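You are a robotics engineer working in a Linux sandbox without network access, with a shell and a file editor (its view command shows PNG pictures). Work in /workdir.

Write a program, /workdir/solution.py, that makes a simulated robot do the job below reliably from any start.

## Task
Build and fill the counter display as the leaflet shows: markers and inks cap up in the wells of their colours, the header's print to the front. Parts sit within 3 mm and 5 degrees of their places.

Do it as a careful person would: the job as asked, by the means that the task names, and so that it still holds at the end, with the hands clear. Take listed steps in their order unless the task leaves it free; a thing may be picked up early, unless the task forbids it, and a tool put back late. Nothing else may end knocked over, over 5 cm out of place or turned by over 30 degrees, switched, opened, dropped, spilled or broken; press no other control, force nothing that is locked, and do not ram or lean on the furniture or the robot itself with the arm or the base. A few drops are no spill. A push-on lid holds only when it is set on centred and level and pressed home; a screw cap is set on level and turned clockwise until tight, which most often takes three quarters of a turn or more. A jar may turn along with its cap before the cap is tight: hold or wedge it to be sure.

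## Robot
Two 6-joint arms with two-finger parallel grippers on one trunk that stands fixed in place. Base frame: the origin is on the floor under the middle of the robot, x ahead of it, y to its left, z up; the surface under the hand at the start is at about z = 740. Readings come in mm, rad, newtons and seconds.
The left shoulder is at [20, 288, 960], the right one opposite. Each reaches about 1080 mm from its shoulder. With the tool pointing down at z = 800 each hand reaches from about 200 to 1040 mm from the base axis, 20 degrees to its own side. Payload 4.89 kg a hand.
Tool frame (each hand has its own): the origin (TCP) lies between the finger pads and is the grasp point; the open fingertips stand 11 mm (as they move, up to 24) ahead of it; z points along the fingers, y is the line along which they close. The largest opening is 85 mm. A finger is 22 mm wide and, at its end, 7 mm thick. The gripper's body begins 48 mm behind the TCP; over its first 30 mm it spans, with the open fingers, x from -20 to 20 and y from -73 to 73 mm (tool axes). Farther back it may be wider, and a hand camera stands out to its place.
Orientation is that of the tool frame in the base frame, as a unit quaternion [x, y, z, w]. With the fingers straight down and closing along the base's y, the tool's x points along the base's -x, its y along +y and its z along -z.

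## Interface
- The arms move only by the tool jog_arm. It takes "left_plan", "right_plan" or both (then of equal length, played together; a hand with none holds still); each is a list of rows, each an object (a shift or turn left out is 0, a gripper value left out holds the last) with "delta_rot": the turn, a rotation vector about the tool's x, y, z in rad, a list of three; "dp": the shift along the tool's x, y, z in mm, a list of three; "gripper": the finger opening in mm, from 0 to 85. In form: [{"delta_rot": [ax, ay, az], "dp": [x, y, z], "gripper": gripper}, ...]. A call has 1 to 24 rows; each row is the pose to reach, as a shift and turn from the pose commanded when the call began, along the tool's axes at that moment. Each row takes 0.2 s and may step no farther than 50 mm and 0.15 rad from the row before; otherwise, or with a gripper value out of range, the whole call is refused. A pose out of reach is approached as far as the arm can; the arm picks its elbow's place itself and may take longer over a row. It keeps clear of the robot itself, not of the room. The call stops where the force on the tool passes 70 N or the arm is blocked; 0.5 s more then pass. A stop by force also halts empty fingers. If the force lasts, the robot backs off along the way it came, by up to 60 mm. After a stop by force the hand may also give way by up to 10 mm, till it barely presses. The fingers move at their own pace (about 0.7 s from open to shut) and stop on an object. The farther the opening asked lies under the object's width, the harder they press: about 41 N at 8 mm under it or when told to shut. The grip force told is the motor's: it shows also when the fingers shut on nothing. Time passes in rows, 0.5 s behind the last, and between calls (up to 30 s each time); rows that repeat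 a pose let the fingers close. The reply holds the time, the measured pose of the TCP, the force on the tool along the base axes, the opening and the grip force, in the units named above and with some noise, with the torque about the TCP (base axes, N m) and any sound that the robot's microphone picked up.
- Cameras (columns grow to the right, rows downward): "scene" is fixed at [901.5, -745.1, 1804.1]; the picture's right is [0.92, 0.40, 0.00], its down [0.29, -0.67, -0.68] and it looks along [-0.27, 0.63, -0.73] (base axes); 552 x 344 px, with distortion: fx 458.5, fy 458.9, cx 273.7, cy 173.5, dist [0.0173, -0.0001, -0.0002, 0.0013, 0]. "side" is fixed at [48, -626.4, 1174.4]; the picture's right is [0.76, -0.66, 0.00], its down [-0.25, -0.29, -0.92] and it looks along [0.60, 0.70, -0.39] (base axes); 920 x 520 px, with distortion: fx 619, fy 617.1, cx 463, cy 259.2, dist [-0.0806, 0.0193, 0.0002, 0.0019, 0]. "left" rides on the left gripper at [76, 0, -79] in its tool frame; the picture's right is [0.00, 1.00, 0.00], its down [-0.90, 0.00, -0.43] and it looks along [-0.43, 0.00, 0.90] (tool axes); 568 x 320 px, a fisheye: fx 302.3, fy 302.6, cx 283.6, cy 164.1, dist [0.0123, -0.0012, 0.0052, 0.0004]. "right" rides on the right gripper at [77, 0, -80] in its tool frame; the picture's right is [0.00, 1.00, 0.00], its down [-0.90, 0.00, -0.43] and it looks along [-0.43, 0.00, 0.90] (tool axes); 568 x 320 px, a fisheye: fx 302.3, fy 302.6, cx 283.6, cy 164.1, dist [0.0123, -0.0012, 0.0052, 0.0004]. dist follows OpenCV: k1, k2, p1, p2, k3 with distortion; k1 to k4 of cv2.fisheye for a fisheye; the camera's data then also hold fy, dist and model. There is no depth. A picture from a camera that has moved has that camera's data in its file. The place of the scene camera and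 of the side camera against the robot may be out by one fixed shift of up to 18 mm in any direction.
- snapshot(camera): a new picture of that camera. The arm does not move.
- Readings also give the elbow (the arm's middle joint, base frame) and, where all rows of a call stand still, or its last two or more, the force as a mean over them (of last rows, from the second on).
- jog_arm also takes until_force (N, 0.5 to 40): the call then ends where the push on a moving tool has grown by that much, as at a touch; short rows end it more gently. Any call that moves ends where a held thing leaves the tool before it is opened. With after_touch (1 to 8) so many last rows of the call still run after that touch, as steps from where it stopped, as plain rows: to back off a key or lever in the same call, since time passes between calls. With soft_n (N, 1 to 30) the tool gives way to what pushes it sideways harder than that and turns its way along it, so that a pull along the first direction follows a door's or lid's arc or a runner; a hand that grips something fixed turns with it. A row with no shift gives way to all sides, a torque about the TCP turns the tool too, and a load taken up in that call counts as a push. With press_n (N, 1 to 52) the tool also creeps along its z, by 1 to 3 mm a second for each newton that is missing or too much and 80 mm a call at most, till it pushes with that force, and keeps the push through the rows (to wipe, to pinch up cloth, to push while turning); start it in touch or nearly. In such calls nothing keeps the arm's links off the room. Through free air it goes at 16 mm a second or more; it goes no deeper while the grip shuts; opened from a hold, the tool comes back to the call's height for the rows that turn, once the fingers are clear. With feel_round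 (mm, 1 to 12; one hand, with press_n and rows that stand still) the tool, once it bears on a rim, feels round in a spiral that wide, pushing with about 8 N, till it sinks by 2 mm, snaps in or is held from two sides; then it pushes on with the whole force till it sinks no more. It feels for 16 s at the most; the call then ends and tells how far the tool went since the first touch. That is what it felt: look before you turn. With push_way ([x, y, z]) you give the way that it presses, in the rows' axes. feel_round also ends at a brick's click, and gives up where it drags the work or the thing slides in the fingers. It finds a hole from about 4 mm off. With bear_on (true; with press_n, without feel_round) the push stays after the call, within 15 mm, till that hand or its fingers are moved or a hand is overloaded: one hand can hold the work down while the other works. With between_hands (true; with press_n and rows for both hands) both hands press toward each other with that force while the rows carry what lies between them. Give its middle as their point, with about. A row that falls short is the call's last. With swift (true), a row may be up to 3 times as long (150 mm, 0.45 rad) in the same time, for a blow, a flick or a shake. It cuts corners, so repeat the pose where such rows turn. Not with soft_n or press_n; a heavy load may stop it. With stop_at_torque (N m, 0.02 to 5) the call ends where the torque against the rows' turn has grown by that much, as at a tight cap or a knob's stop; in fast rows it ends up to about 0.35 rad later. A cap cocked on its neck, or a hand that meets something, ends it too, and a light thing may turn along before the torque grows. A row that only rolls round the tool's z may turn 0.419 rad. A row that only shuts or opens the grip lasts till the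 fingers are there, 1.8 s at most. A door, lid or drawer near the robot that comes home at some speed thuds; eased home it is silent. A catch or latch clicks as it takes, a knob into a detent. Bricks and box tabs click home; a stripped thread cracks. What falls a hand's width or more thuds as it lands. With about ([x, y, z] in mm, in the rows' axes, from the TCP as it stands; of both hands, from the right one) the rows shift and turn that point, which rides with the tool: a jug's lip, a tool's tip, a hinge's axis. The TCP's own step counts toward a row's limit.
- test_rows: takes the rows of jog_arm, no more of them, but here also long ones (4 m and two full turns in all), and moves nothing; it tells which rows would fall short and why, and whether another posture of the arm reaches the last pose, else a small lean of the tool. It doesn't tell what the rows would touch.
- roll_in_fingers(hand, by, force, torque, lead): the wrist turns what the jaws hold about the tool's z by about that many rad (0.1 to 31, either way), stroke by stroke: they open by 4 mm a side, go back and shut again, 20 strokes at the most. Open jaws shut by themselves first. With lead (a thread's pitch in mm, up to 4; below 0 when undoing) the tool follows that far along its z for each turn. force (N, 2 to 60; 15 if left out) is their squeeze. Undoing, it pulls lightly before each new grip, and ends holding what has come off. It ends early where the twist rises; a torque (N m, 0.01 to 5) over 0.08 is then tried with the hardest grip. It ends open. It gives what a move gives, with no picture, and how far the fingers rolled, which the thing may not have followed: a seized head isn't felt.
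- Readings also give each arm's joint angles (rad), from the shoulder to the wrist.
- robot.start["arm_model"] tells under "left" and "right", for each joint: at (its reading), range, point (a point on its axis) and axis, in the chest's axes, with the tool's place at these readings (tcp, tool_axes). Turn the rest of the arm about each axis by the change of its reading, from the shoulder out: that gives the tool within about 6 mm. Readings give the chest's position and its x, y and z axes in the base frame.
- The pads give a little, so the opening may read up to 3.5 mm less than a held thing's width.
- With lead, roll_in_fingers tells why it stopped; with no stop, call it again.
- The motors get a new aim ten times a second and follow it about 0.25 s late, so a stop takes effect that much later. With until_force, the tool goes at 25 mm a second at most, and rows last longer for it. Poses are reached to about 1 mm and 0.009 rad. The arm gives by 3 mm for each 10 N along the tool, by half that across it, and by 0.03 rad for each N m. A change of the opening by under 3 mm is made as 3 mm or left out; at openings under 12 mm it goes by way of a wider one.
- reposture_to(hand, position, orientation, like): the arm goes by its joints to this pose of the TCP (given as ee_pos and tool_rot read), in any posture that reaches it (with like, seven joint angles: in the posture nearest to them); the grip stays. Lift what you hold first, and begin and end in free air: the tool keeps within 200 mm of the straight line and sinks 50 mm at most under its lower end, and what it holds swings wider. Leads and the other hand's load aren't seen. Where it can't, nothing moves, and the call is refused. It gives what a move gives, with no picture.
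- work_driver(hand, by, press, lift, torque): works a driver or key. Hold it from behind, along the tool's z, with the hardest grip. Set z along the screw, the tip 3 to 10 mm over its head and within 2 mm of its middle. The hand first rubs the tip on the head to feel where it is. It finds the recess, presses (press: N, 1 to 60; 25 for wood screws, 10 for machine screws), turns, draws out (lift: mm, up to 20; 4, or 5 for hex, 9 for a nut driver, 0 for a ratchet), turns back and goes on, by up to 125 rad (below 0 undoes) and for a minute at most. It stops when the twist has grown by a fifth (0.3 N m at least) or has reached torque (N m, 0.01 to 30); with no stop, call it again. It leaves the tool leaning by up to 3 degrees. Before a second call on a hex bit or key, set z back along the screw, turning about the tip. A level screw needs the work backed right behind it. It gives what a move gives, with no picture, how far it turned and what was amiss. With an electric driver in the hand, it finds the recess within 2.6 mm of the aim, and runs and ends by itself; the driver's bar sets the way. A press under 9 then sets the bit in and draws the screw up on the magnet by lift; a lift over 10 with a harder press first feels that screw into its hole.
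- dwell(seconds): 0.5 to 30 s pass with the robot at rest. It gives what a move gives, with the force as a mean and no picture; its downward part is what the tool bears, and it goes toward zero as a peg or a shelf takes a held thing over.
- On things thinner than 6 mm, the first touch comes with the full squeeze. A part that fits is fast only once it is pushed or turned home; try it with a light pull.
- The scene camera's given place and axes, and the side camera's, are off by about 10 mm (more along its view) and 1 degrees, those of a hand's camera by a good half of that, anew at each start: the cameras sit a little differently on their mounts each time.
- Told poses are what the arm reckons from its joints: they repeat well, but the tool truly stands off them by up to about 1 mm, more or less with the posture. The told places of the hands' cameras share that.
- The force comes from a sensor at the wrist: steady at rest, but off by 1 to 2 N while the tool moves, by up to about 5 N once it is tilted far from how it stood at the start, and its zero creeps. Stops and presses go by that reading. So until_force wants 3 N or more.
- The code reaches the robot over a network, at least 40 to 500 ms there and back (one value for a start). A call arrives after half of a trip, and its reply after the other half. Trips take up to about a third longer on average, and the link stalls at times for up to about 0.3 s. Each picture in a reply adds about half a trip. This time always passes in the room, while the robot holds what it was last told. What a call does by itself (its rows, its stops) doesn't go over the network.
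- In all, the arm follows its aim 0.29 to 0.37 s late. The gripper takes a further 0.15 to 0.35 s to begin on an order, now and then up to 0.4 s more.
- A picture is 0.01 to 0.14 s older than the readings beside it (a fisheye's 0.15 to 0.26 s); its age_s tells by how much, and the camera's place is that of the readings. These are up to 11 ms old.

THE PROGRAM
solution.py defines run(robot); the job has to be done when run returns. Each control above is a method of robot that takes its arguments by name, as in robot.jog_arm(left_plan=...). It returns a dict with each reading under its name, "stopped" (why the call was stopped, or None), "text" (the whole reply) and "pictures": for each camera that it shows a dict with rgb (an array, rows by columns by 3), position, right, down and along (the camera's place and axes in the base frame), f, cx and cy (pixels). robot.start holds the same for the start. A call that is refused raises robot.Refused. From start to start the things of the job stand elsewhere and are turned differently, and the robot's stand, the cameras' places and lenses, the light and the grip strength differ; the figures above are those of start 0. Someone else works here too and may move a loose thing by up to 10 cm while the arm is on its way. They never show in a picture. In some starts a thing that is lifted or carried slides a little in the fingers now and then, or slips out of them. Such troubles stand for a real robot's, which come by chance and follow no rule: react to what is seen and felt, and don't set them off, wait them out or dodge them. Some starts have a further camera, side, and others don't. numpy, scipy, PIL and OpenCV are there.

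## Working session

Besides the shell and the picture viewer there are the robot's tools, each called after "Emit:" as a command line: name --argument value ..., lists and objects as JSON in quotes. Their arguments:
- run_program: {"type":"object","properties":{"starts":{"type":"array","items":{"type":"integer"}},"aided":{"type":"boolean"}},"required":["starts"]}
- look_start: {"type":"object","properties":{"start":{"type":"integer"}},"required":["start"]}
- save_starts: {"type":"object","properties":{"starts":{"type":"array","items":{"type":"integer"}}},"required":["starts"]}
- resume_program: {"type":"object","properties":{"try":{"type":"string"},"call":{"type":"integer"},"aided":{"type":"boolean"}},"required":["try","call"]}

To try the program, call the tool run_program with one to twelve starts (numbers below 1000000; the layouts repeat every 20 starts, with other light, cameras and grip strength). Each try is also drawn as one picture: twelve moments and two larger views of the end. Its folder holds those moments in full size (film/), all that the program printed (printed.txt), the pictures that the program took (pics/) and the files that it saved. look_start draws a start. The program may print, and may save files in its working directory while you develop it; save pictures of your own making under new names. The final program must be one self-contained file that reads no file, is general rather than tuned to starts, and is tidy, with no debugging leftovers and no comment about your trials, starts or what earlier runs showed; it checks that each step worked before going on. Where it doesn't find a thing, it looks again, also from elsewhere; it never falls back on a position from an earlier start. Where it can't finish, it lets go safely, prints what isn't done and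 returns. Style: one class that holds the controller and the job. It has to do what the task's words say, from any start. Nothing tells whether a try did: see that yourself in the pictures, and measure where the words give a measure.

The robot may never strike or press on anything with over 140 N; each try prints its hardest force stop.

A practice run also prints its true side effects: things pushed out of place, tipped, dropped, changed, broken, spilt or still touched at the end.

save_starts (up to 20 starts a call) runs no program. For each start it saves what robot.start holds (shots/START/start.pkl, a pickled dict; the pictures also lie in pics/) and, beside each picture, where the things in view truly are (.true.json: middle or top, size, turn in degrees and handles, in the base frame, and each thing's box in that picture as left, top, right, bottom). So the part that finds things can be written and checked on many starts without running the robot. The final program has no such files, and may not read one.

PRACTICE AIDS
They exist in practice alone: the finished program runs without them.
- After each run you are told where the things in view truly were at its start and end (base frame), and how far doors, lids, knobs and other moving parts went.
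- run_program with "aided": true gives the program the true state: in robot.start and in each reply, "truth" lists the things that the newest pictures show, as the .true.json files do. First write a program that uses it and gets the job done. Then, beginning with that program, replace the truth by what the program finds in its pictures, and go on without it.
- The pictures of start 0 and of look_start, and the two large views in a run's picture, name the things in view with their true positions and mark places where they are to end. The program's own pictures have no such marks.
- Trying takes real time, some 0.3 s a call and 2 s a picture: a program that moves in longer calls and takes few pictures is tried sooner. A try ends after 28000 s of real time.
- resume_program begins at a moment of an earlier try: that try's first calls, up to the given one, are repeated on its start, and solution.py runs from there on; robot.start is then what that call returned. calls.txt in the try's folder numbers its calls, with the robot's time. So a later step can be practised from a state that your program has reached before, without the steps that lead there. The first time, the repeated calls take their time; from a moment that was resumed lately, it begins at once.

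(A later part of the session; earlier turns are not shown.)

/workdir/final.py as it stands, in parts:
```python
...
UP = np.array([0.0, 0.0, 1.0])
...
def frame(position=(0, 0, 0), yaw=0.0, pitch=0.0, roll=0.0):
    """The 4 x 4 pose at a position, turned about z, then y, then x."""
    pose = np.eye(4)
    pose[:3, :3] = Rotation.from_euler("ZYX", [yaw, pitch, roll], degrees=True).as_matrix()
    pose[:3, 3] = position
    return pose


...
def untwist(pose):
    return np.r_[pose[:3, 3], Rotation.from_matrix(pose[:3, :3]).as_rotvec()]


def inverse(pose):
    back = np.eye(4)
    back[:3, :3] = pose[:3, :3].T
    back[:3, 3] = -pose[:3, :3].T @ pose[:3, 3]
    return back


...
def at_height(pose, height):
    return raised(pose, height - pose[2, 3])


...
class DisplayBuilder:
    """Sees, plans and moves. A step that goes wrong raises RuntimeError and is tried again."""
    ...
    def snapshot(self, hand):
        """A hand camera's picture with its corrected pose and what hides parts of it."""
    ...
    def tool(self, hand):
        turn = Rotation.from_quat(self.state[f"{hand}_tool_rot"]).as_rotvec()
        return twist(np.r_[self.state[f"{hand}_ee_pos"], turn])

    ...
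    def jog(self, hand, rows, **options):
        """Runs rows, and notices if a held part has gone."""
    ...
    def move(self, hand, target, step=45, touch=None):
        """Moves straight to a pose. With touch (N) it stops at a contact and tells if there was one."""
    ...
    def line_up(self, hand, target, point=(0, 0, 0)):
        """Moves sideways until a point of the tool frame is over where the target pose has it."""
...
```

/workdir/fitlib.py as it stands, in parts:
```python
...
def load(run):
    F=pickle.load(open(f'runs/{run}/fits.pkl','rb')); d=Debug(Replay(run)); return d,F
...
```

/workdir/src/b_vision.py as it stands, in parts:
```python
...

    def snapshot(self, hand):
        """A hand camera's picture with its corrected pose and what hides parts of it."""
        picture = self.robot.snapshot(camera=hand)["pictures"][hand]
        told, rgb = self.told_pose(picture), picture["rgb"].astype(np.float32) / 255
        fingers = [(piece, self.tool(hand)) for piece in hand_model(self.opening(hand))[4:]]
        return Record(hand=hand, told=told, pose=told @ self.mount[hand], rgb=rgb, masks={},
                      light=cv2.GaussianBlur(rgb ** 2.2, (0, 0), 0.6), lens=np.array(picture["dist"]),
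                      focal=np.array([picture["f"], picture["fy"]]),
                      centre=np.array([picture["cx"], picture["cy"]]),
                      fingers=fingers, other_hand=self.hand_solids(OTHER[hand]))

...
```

```bash
cd /workdir && for r in 31 38; do sed -n '/INSTALL bridge/,$p' runs/011_start$r/trace.txt | head -12; done; sed -n '/INSTALL second/,/INSTALL bridge/p' runs/011_start17/trace.txt | cut -c1-120 | head -44; for r in 9 33 26; do echo; sed -n '/INSTALL header/,$p' runs/011_start$r/trace.txt | cut -c1-120| head -42; done
```

```text
[128 220s] INSTALL bridge
[130 220s]   grasp left [480. 304. 768.  90.   0.   0.] 0.1
[134 229s]    follow bridge 1 0.99 459 err [ 0.  -1.1 -0.4] tilt 0.1/0
[137 235s]    follow bridge 1 0.87 416 err [-0.  -1.2 -0.6] tilt 0.3/0
[139 238s]    follow bridge 1 0.77 326 err [ 0.1 -1.2 -0.8] tilt 0.4/0
[143 244s]    measure_grip bridge 1 0.67 252 err [ 0.1 -1.4 -0.6] tilt 0.5/0
[143 244s]    measure_grip bridge 11 0.67 252 err [ 0.1 -1.4 -0.6] tilt 0.5/0
[143 244s]    slide -0.2 [-0.1 -0.2 11.8]
[148 254s]    base left 0.0 0 [589.9  17.4 740. ] -86.4
[155 266s]    base right 0.94 478 [588.7  17.2 740.4] -86.6
[155 266s]    base right 0.94 479 [588.7  17.2 740.4] -86.6
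[155 266s]    base right 0.94 480 [588.6  17.2 740.5] -86.5
[135 197s] INSTALL bridge
[137 197s]   grasp left [332. 356. 768.  90.  -0.  -0.] 0.1
[140 202s]    follow bridge 1 0.97 454 err [ 2.   0.9 -0.2] tilt 0.1/0
[143 207s]    follow bridge 1 0.9 431 err [ 2.3  1.4 -0.3] tilt 0.2/0
[145 210s]    follow bridge 1 0.76 317 err [ 2.1  1.7 -0.4] tilt 0.2/0
[149 215s]    measure_grip bridge 1 0.64 254 err [2.5 1.7 0.3] tilt 0.3/0
[149 215s]    measure_grip bridge 11 0.64 254 err [2.5 1.7 0.3] tilt 0.3/0
[149 215s]    slide -0.2 [-0.1 -1.4 12.4]
[153 222s]    base left 0.0 0 [455.3  63.4 740. ] -17.7
[160 233s]    base right 0.99 557 [453.   61.8 739.3] -17.7
[160 233s]    base right 0.99 561 [453.   61.8 739.4] -17.7
[160 233s]    base right 0.98 561 [453.   61.8 739.3] -17.8
[102 184s] INSTALL second cheek
[104 184s]   grasp left [569. 396. 800.  -0. -10.   0.] 0.1
[107 191s]    follow second cheek 1 0.93 42 err [-1.3  0.8  0. ] tilt 0.1/0
[111 202s]    follow second cheek 1 0.92 98 err [-1.5  0.9  0.1] tilt 0.0/0
[114 207s]    follow second cheek 1 0.97 100 err [-1.5  0.7  0.2] tilt 0.1/0
[118 213s]    measure_grip second cheek 1 0.98 99 err [-0.9  0.5  0. ] tilt 0.2/0
[118 213s]    measure_grip second cheek 11 0.98 99 err [-0.9  0.5  0. ] tilt 0.2/0
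[118 213s]    slide -0.4 [ 9.2  0.3 55.4]
[122 219s]    base left 0.98 407 [571.7  40.9 739.8] 114.9
[122 219s]    measure_grip second cheek 1 0.76 74 err [-0.7  1.4  0.7] tilt 0.3/0
[122 219s]    measure_grip second cheek 11 0.78 77 err [-0.7  1.4  0.6] tilt 0.3/0
[122 219s]    slide -0.9 [ 8.8 -0.3 54.9]
[126 229s]    base left 0.88 201 [572.   40.4 739.8] 114.9
[126 229s]    measure_grip second cheek 1 0.77 75 err [-0.9  0.4  0.4] tilt 0.2/0
[126 229s]    measure_grip second cheek 11 0.77 76 err [-0.8  0.4  0.3] tilt 0.2/0
[126 229s]    slide -0.8 [ 8.8 -0.5 55.1]
[129 235s]   touch [ 0.1  0.5 20.9] [-0.7, 1.2, -0.1] 
[130 235s]    base left 0.88 202 [572.3  40.6 740. ] 114.9
[130 235s]    measure_grip second cheek 1 0.79 76 err [-0.6  1.3  1.5] tilt 0.1/0
[130 235s]    measure_grip second cheek 11 0.92 61 err [-0.5  1.3 -2.7] tilt 0.1/0
[130 235s]    slide -1.5 [ 8.9 -0.2 54.3]
[136 243s]    base left 0.88 206 [572.   40.4 739.8] 114.9
[137 243s]    base right 0.98 430 [572.2  41.5 739.7] 114.8
[137 243s]    measure_grip second cheek 1 0.8 88 err [-0.2  0.6  0.3] tilt 0.9/0
[137 243s]    measure_grip second cheek 33 0.91 107 err [-0.9  1.9 -1.8] tilt 3.7/0
[137 243s]    slide 1.6 [ 7.6 -0.4 57.7]
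[140 251s]   touch [-0.2 -0.3 12.3] [-0.1, 0.3, 0.6] 
[141 251s]    base left 0.86 210 [572.   40.4 739.9] 115.0
[142 251s]    base right 0.98 428 [572.1  41.5 739.7] 114.9
[142 251s]    measure_grip second cheek 1 0.85 53 err [-0.8  0.4 -2.9] tilt 2.2/4
[142 251s]    measure_grip second cheek 33 0.9 55 err [-0.6  0.1 -3.4] tilt 3.7/4
[142 251s]    slide 0.9 [ 8.7 -0.6 58.5]
[144 256s]    base left 0.86 206 [571.3  41.2 739.9] 115.0
[145 256s]    base right 0.99 437 [571.4  42.1 739.7] 114.9
[145 256s]    measure_grip second cheek 1 0.86 101 err [-1.6  1.7 -1.2] tilt 1.4/4
[145 256s]    measure_grip second cheek 33 0.89 108 err [-1.2  1.1 -2.1] tilt 0.7/4
[145 256s]    slide -1.2 [ 6.7 -0.4 57.5]
[149 264s]   touch [ 0.2 -0.5 21.6] [0.0, -0.2, 0.2] 
[150 264s]    base left 0.79 180 [571.4  41.2 739.7] 114.9
[151 264s]    base right 0.99 434 [571.6  42.2 739.6] 114.9
[151 264s]    measure_grip second cheek 1 0.87 99 err [-1.3  2.6 -1.4] tilt 0.4/5
[151 264s]    measure_grip second cheek 33 0.87 101 err [-1.1  2.3 -1.7] tilt 0.4/5
[151 264s]    slide -0.2 [ 7.1 -0.2 57.2]
[153 268s]    base left 0.94 211 [571.7  41.2 739.8] 115.0

[467 701s] INSTALL header
[474 710s]   grasp left [566. 350. 926.  90.   0.  -0.] 0.2
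[478 716s]    follow header 1 0.98 128 err [-1.1 -0.6 -0.4] tilt 0.9/1
[482 724s]    follow header 1 1.0 227 err [-1.4 -0.6 -0.4] tilt 0.9/1
[486 729s]    follow header 1 1.0 156 err [-1.4 -0.5 -0.3] tilt 0.9/1
[490 734s]    measure_grip header 1 1.0 119 err [-1.3 -0.8 -0.3] tilt 0.8/1
[490 734s]    measure_grip header 11 1.0 120 err [-1.3 -1.  -1.3] tilt 0.9/1
[490 734s]    slide -0.1 [  0.2   0.5 181.8]
[501 752s]    base left 0.99 188 [423.4  29.2 740.1] 75.2
[502 752s]    base right 0.97 250 [423.   30.2 740.4] 75.0
[502 752s]    measure_grip header 1 0.88 189 err [ 0.9 -1.1  2.3] tilt 0.7/0
[502 752s]    measure_grip header 33 0.88 189 err [ 0.9 -1.1  2.2] tilt 0.7/0
[502 752s]    slide 2.3 [ -2.1   2.4 184.2]
[509 767s]    base left 1.0 120 [423.6  29.2 739.8] 75.3
[510 767s]    base right 0.96 250 [423.   30.2 740.2] 75.0
[510 767s]    measure_grip header 1 0.91 346 err [ 0.7 -0.8  0.9] tilt 0.3/0
[510 767s]    measure_grip header 33 0.92 354 err [ 0.5 -0.5  0.8] tilt 0.3/0
[510 767s]    slide 0.7 [ -1.7   1.7 185. ]
[515 776s]   touch [ 0.5 -0.2 24.6] [0.0, 0.6, 0.8] 
[516 776s]    base left 1.0 119 [423.6  29.1 740.2] 75.3
[517 776s]    base right 0.96 250 [423.1  30.1 740.4] 75.0
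[517 776s]    measure_grip header 1 0.9 339 err [ 0.4 -1.   1.4] tilt 0.5/1
[517 776s]    measure_grip header 33 0.91 343 err [ 0.3 -0.8  1.4] tilt 0.5/1
[517 776s]    slide 0.0 [ -1.6   1.  185. ]
[519 780s]    base left 1.0 188 [423.9  29.  739.8] 75.2
[520 780s]    base right 0.96 248 [423.   30.2 740.3] 75.0
[520 780s]    measure_grip header 1 0.94 358 err [ 0.3 -0.7  0.5] tilt 0.7/1
[520 780s]    measure_grip header 33 0.95 361 err [ 0.1 -0.5  0.4] tilt 0.8/1
[520 780s]    slide 0.5 [ -1.1   0.4 185.5]
[524 790s]   touch [0.8 0.3 6.2] [-0.1, 0.2, 1.1] 
[529 796s]    base left 0.6 124 [423.6  29.6 739.8] 75.3
[530 796s]    base left 0.6 126 [423.8  29.5 739.8] 75.3
[530 796s] CLEAR
[545 818s]    base left 0.47 142 [423.8  29.3 739.7] 75.3
[548 823s]    base left 0.52 156 [423.2  28.9 739.7] 75.1
[552 830s]    base left 0.69 218 [423.5  28.9 739.8] 75.2
[552 830s]    confirm header NONE 0.29 73 True err [ 2.4 -0.8 -0.2] tilt 0.0/2
[560 840s]    base left 0.53 143 [424.1  29.1 739.9] 75.3
[563 844s]    base left 0.45 138 [423.7  28.5 739.7] 75.1
[567 855s]    base left 0.71 214 [424.1  28.4 739.6] 75.3
[567 855s]    confirm header NONE 0.23 52 True err [ 2.9 -1.5 -0.3] tilt 0.0/2
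[576 870s]    base right 0.67 173 [424.1  30.1 740.2] 74.9

[465 679s] INSTALL header
[471 686s]   grasp left [669. 351. 926. -90.   0.   0.] 0.2
[475 692s]    follow header 1 0.95 168 err [1.3 1.4 0.4] tilt 1.3/1
[482 702s]    follow header 1 0.89 210 err [1.2 1.4 0.4] tilt 1.3/1
[484 705s]    follow header 1 0.68 145 err [0.5 1.5 0.4] tilt 1.2/1
[488 710s]    measure_grip header NONE 0.41 52 True err [ 0.6  1.6 28.8] tilt 1.2/1
[488 710s]    measure_grip header 11 0.69 94 err [0.9 1.6 0.5] tilt 0.9/1
[488 710s]    slide 28.3 [ -1.4  -1.  210.4]
[488 710s] CLEAR
[489 713s]   touch [ 0.9  0.5 32.8] [0.9, 0.3, 1.1] 
[505 731s]    base left 0.87 136 [532.1 -32.1 739.9] -5.4
[505 731s]    confirm header NONE 0.0 0 True err [-131.7 -326.4    1.9] tilt 0.0/1
[505 731s]    search header 40 0.82 518 err [1.2 1.1 0.3] tilt 0.7/1
[509 731s]   grasp left [669. 351. 926. -90.   0.   1.] 0.1
[513 739s]    follow header 1 0.97 163 err [0.8 1.1 0.3] tilt 0.7/1
[519 748s]    follow header 1 0.88 201 err [0.6 1.1 0.3] tilt 0.7/1
[521 751s]    follow header 1 0.77 159 err [0.4 1.1 0.3] tilt 0.8/1
[525 756s]    measure_grip header NONE 0.0 0 True err [0.1 1.5 0.9] tilt 0.8/1
[525 756s]    measure_grip header NONE 0.0 0 True err [0.1 1.5 0.9] tilt 0.8/1
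[525 756s]    slide 0.0 [  0.1  -0.4 182.1]
[535 768s]    base left 0.99 188 [530.6 -31.7 739.8] -5.1
[536 768s]    base right 0.97 244 [529.4 -33.1 740. ] -4.9
[536 768s]    measure_grip header 1 0.76 149 err [2.1 0.1 0.1] tilt 0.8/1
[536 768s]    measure_grip header 33 0.76 149 err [2.1 0.1 0.1] tilt 0.8/1
[536 768s]    slide 0.6 [ -3.1  -0.6 182.7]
[540 780s]    base left 1.0 183 [530.  -32.  739.6] -5.1
[541 780s]    base right 0.97 252 [529.4 -32.9 739.8] -5.0
[541 780s]    measure_grip header 1 0.77 281 err [0.9 0.5 0.5] tilt 0.5/1
[541 780s]    measure_grip header 33 0.79 289 err [1.  0.4 0.5] tilt 0.6/1
[541 780s]    slide -0.6 [ -2.2  -0.  182.1]
[546 790s]   notouch [0.2 0.  5.8] [0.8, -0.4, 11.7] 
[550 794s]    base left 0.59 127 [529.8 -31.7 739.9] -5.1
[551 794s]    base left 0.59 127 [529.9 -31.8 739.9] -5.2
[551 794s] CLEAR
[566 813s]    base left 0.56 151 [530.5 -32.8 740. ] -5.1
[569 817s]    base left 0.57 202 [530.  -31.6 739.9] -5.2
[573 828s]    base left 0.51 138 [530.7 -33.4 740. ] -5.1
[581 844s]    base left 0.33 88 [531.4 -32.5 740. ] -5.1
[584 848s]    base left 0.57 140 [530.3 -32.3 739.7] -4.8
[588 859s]    base left 0.38 83 [531.3 -33.5 740.1] -5.2
[597 876s]    base right 0.88 241 [529.3 -33.9 740. ] -5.1
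[597 876s]    confirm header 1 0.88 596 err [ 0.1 -0.5  1.7] tilt 2.0/2

[485 797s] INSTALL header
[491 804s]   grasp left [565. 301. 926. -90.   0.   1.] 0.2
[495 812s]    follow header 1 0.98 124 err [-1.6  0.9 -0.2] tilt 0.8/1
[498 819s]    follow header 1 1.0 212 err [-1.3  0.9 -0.2] tilt 0.7/1
[501 824s]    follow header 1 0.67 109 err [-1.4  1.  -0.3] tilt 0.8/1
[505 829s]    measure_grip header 1 0.73 86 err [-1.4  1.  -0.6] tilt 0.3/1
[505 829s]    measure_grip header 11 0.73 86 err [-1.4  1.  -0.6] tilt 0.3/1
[505 829s]    slide 0.7 [  0.9  -1.8 183. ]
[515 844s]    base left 1.0 185 [433.4 -27.6 739.8] -6.5
[516 844s]    base right 0.97 259 [435.5 -27.5 740. ] -6.4
[516 844s]    measure_grip header 1 0.98 177 err [-1.2  0.1  0.9] tilt 0.3/0
[516 844s]    measure_grip header 33 0.99 178 err [-1.1  0.4  0.5] tilt 0.1/0
[516 844s]    slide -1.0 [  1.4  -0.9 181.3]
[523 862s]    base left 1.0 178 [433.2 -27.8 739.3] -6.6
[524 862s]    base right 0.97 261 [435.5 -27.3 739.7] -6.4
[524 862s]    measure_grip header 1 0.93 359 err [-1.5 -0.1  0.6] tilt 0.2/0
[524 862s]    measure_grip header 33 0.93 361 err [-1.4 -0.1  0.5] tilt 0.4/0
[524 862s]    slide 0.2 [  1.9  -0.6 181.5]
[525 869s]   touch [-0.2 -0.7  6. ] [0.4, -1.2, 0.8] 
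[530 875s]    base left 0.99 207 [433.  -27.7 739.4] -6.5
[531 875s]    base right 0.98 262 [435.6 -27.3 739.8] -6.4
[531 875s]    base left 0.99 207 [433.  -27.7 739.4] -6.5
[531 875s]    confirm header 1 0.84 400 err [-1.6  1.3  0.3] tilt 0.8/1
[531 875s] DONE header 1 [0.  0.1 0.8] [-0.057  0.741]
[531 875s] CLEAR
```

```bash
cd /workdir && cat > pmm.py <<'E'
"""pmm.py cols scale run:idx ...: snapshots from several runs; with +: base contour overlay omitted."""
import sys,pickle,cv2,numpy as np
cols=int(sys.argv[1]); sc=float(sys.argv[2]); ims=[]; C={}
for a in sys.argv[3:]:
    r,n=a.split(':')
    L=C.setdefault(r,None) or pickle.load(open(f'runs/{r}/log.pkl','rb')); C[r]=L
    for n in n.split(','):
        i=max(i for i,e in enumerate(L) if e[0]=='snapshot' and i<int(n))
        (h,p),=L[i][2]['pictures'].items(); im=cv2.imdecode(p['rgb'],1)[::-1,::-1,::-1]
        im=cv2.resize(im,(int(568*sc),int(320*sc)),interpolation=cv2.INTER_CUBIC if sc>1 else cv2.INTER_AREA)
        cv2.putText(im,f"{r[4:]} {i+1} {h}",(5,im.shape[0]-8),0,0.5,(0,255,255),1); ims.append(im)
while len(ims)%cols: ims.append(ims[0]*0)
cv2.imwrite('m.png',np.vstack([np.hstack(ims[i:i+cols]) for i in range(0,len(ims),cols)]))
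E
python pmm.py 3 1 011_start31:148 011_start17:126,137 011_start9:509,510,529 011_start33:484,525,550
```

```text
(no output)
```

View /workdir/m.png

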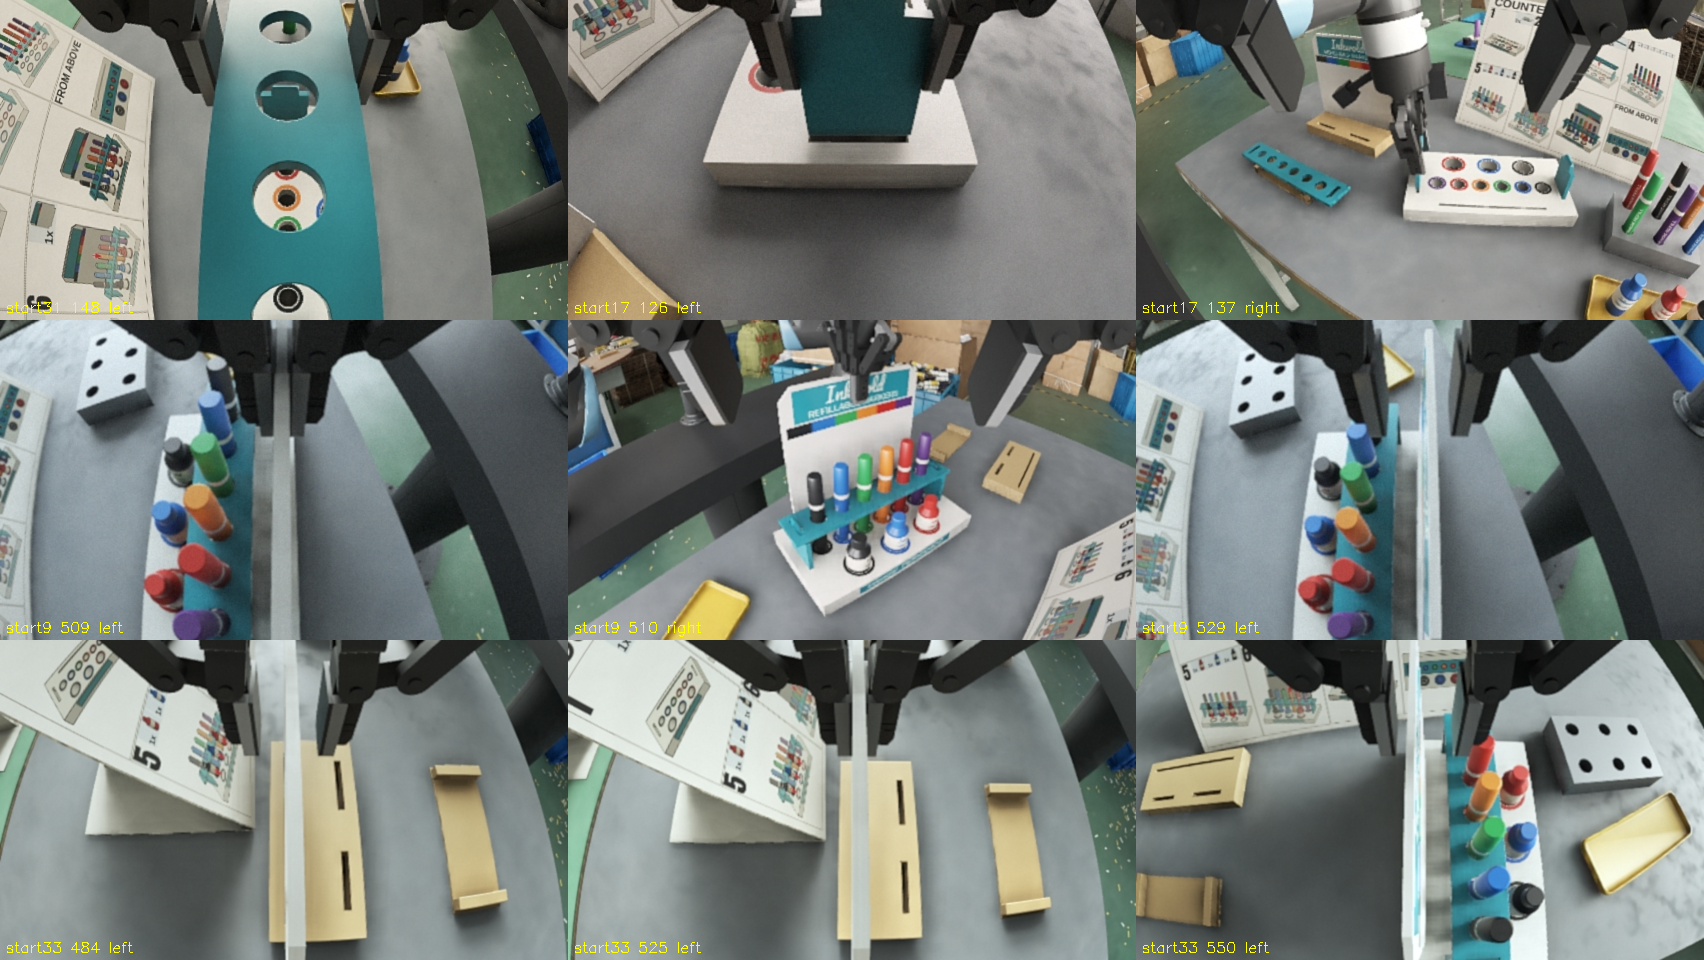

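```bash
cd /workdir && sed -n '120,131p' runs/011_start17/calls.txt | cut -c1-150; cat > exp_feel.py <<'E'


def run(robot):
    np.set_printoptions(suppress=True)
    d = DisplayBuilder.__new__(DisplayBuilder); d.robot = robot; d.state = robot.start; d.load = None
    hand = HAND
    d.state = robot.dwell(seconds=0.5)
    top = d.tool(hand)
    def base():
        t = [t for t in d.state.get('truth', []) if 'base' in t['name']] or [t for t in robot.snapshot(camera='scene')['truth'] if 'base' in t['name']]
        return np.r_[t[0]['centre'][:2], t[0]['yaw']] if t else None
    b0 = base(); print(top[:3, 3].round(1), b0)
    for off in OFFS:
        b = base()
        target = frame((*(b - b0)[:2], 0)) @ top @ frame((*off, 0))
        d.line_up(hand, target)
        t0 = d.state['time_s']
        way = (inverse(d.tool(hand))[:3, :3] @ -UP).tolist()
        d.jog(hand, [dict(dp=[0, 0, 0])] * 2, press_n=PRESS, feel_round=4, push_way=way)
        print(off, 'moved', (inverse(top) @ d.tool(hand))[:2, 3].round(1), 'dz', (d.tool(hand) - top)[2, 3].round(1), 'F', d.state[hand + '_contact_force'], 'M', d.state[hand + '_moment'], 't', round(d.state['time_s'] - t0, 1), 'base', (base() - b0).round(1), 'turn', np.degrees(untwist(inverse(top) @ d.tool(hand))[3:]).round(1))
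        print('   ', d.state['stopped'], '|', d.state['text'][:260].replace('\n', ' ') if off == OFFS[0] else '')
        d.move(hand, at_height(d.tool(hand), top[2, 3]), step=4)
        print('    up F', d.state[hand + '_contact_force'])
E
(cat final.py; echo "HAND='left'; PRESS=15; OFFS=[(0,0),(1.5,0),(-1.5,0),(3,0),(-3,0),(0,2.5),(2,-2)]"; cat exp_feel.py) > solution.py
```

```text
120 219.2 s jog_arm
121 219.5 s snapshot
122 221.4 s jog_arm
123 226.6 s jog_arm
124 229.2 s jog_arm
125 229.5 s snapshot
126 231.7 s jog_arm
127 233.1 s jog_arm
128 235.2 s jog_arm
129 235.5 s snapshot
130 237.8 s jog_arm
131 238.2 s test_rows
```

Emit:
resume_program --try "011_start17" --call 127 --aided true

```text
start 17: the program ran to its end; ended at 330 s after 26 calls; force stops 0; side effects: display cheek is still touched; picture: runs/012_start17/film.png
truly, at the start (base frame, mm): white display base middle [572.0, 41.0, 752.0], turned 115.0 degrees; teal side cheek middle [570.0, 395.0, 783.0], turned -90.0 degrees; teal side cheek middle [570.0, 305.0, 783.0], turned -90.0 degrees; printed header board middle [618.0, 350.0, 844.0], turned -90.0 degrees; teal marker bridge middle [430.0, 355.0, 759.0], turned -90.0 degrees; black refill marker middle [613.0, -240.0, 811.0], turned -90.0 degrees; blue refill marker middle [558.0, -295.0, 811.0], turned -90.0 degrees; green refill marker middle [558.0, -185.0, 811.0], turned -90.0 degrees; orange refill marker middle [613.0, -295.0, 811.0], turned -90.0 degrees; red refill marker middle [613.0, -185.0, 811.0], turned -90.0 degrees; purple refill marker middle [558.0, -240.0, 811.0], turned -90.0 degrees; black ink refill middle [448.0, -309.0, 777.0], turned -88.0 degrees; blue ink refill middle [444.0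, -189.0, 777.0], turned -88.0 degrees; red ink refill middle [446.0, -249.0, 777.0], turned -88.0 degrees; ink bottle tray middle [446.0, -249.0, 746.0], turned -88.0 degrees; leaflet middle [829.0, -33.0, 873.0], turned -94.0 degrees
truly, at the end (base frame, mm): white display base middle [564.0, 41.0, 752.0], turned 114.0 degrees; teal side cheek middle [508.0, 141.0, 807.0], turned -156.0 degrees; teal side cheek middle [601.0, -67.0, 785.0], turned -156.0 degrees; printed header board middle [618.0, 350.0, 844.0], turned -90.0 degrees; teal marker bridge middle [430.0, 355.0, 759.0], turned -90.0 degrees; black refill marker middle [613.0, -240.0, 811.0], turned -90.0 degrees; blue refill marker middle [558.0, -295.0, 811.0], turned -90.0 degrees; green refill marker middle [558.0, -185.0, 811.0], turned -90.0 degrees; orange refill marker middle [613.0, -295.0, 811.0], turned -90.0 degrees; red refill marker middle [613.0, -185.0, 811.0], turned -90.0 degrees; purple refill marker middle [558.0, -240.0, 811.0], turned -90.0 degrees; black ink refill middle [448.0, -309.0, 777.0], turned -88.0 degrees; blue ink refill middle [444.0, -189.0, 777.0], turned -88.0 degrees; red ink refill middle [446.0, -249.0, 777.0], turned -88.0 degrees; leaflet middle [829.0, -33.0, 873.0], turned -94.0 degrees; ink bottle tray middle [446.0, -249.0, 746.0], turned -88.0 degrees
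[515.2 140.2 824.2] [572.  40. 115.]
(0, 0) moved [5.5 0.5] dz -21.6 F [4.6, 2.2, 6.3] M [0.03, -0.15, -0.28] t 19.4 base [-4.  0. -2.] turn [-0.1 -0.2  1.7]
    None | time_s: 253.8 left_ee_pos: [514.8, 142.2, 802.6] left_tool_rot: [0.552, 0.829, -0.044, 0.073] left_contact_force: [4.6, 2.2, 6.3] left_mean force: [-0.49, 0.87, 6.8] left_moment: [0.03, -0.15, -0.28] left_opening: 50.0 left_finger_force: 35.5 left_joint angles
    up F [0.1, -0.1, -1.0]
(1.5, 0) moved [ 7.3 -1.6] dz -22.0 F [0.1, -0.3, 1.3] M [0.02, -0.03, 0.03] t 7.5 base [-5.  1. -2.] turn [ 0.3 -0.6  1.9]
    stopped in row 2 (left hand): it sank and bears again, or is held from two sides; the commanded pose is now the measured one | 
    up F [-0.5, -0.3, -1.2]
(-1.5, 0) moved [ 7.  -2.1] dz -21.9 F [-0.3, -0.6, 1.4] M [0.02, -0.1, 0.02] t 7.4 base [-6.  0. -2.] turn [ 0.1 -0.3  1.5]
    stopped in row 2 (left hand): it sank and bears again, or is held from two sides; the commanded pose is now the measured one | 
    up F [-0.2, -0.3, -1.2]
(3, 0) moved [ 7.4 -4. ] dz -22.0 F [1.0, -0.3, 1.6] M [0.05, 0.03, 0.02] t 8.0 base [-7.  1. -2.] turn [ 0.2 -0.1  1.2]
    stopped in row 2 (left hand): it sank and bears again, or is held from two sides; the commanded pose is now the measured one | 
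    up F [0.1, 0.2, -1.1]
(-3, 0) moved [ 7.5 -4.8] dz -22.1 F [1.1, -0.4, 1.8] M [0.03, -0.06, 0.03] t 6.4 base [-7.  1. -1.] turn [ 0.  -0.2  0.9]
    stopped in row 2 (left hand): it sank and bears again, or is held from two sides; the commanded pose is now the measured one | 
    up F [0.4, 0.0, -1.2]
(0, 2.5) moved [ 8.8 -5.6] dz -22.2 F [0.2, 0.1, 1.4] M [0.0, 0.03, 0.01] t 6.8 base [-8.  1. -1.] turn [ 0.1 -1.   1. ]
    stopped in row 2 (left hand): it sank and bears again, or is held from two sides; the commanded pose is now the measured one | 
    up F [-0.1, -0.2, -0.7]
(2, -2) moved [ 8.5 -5.7] dz -22.4 F [-0.1, -0.6, 1.2] M [0.04, -0.04, 0.02] t 7.5 base [-8.  1. -1.] turn [ 0.1 -0.6  0.8]
    stopped in row 2 (left hand): it sank and bears again, or is held from two sides; the commanded pose is now the measured one | 
    up F [0.0, -0.2, -0.8]
```

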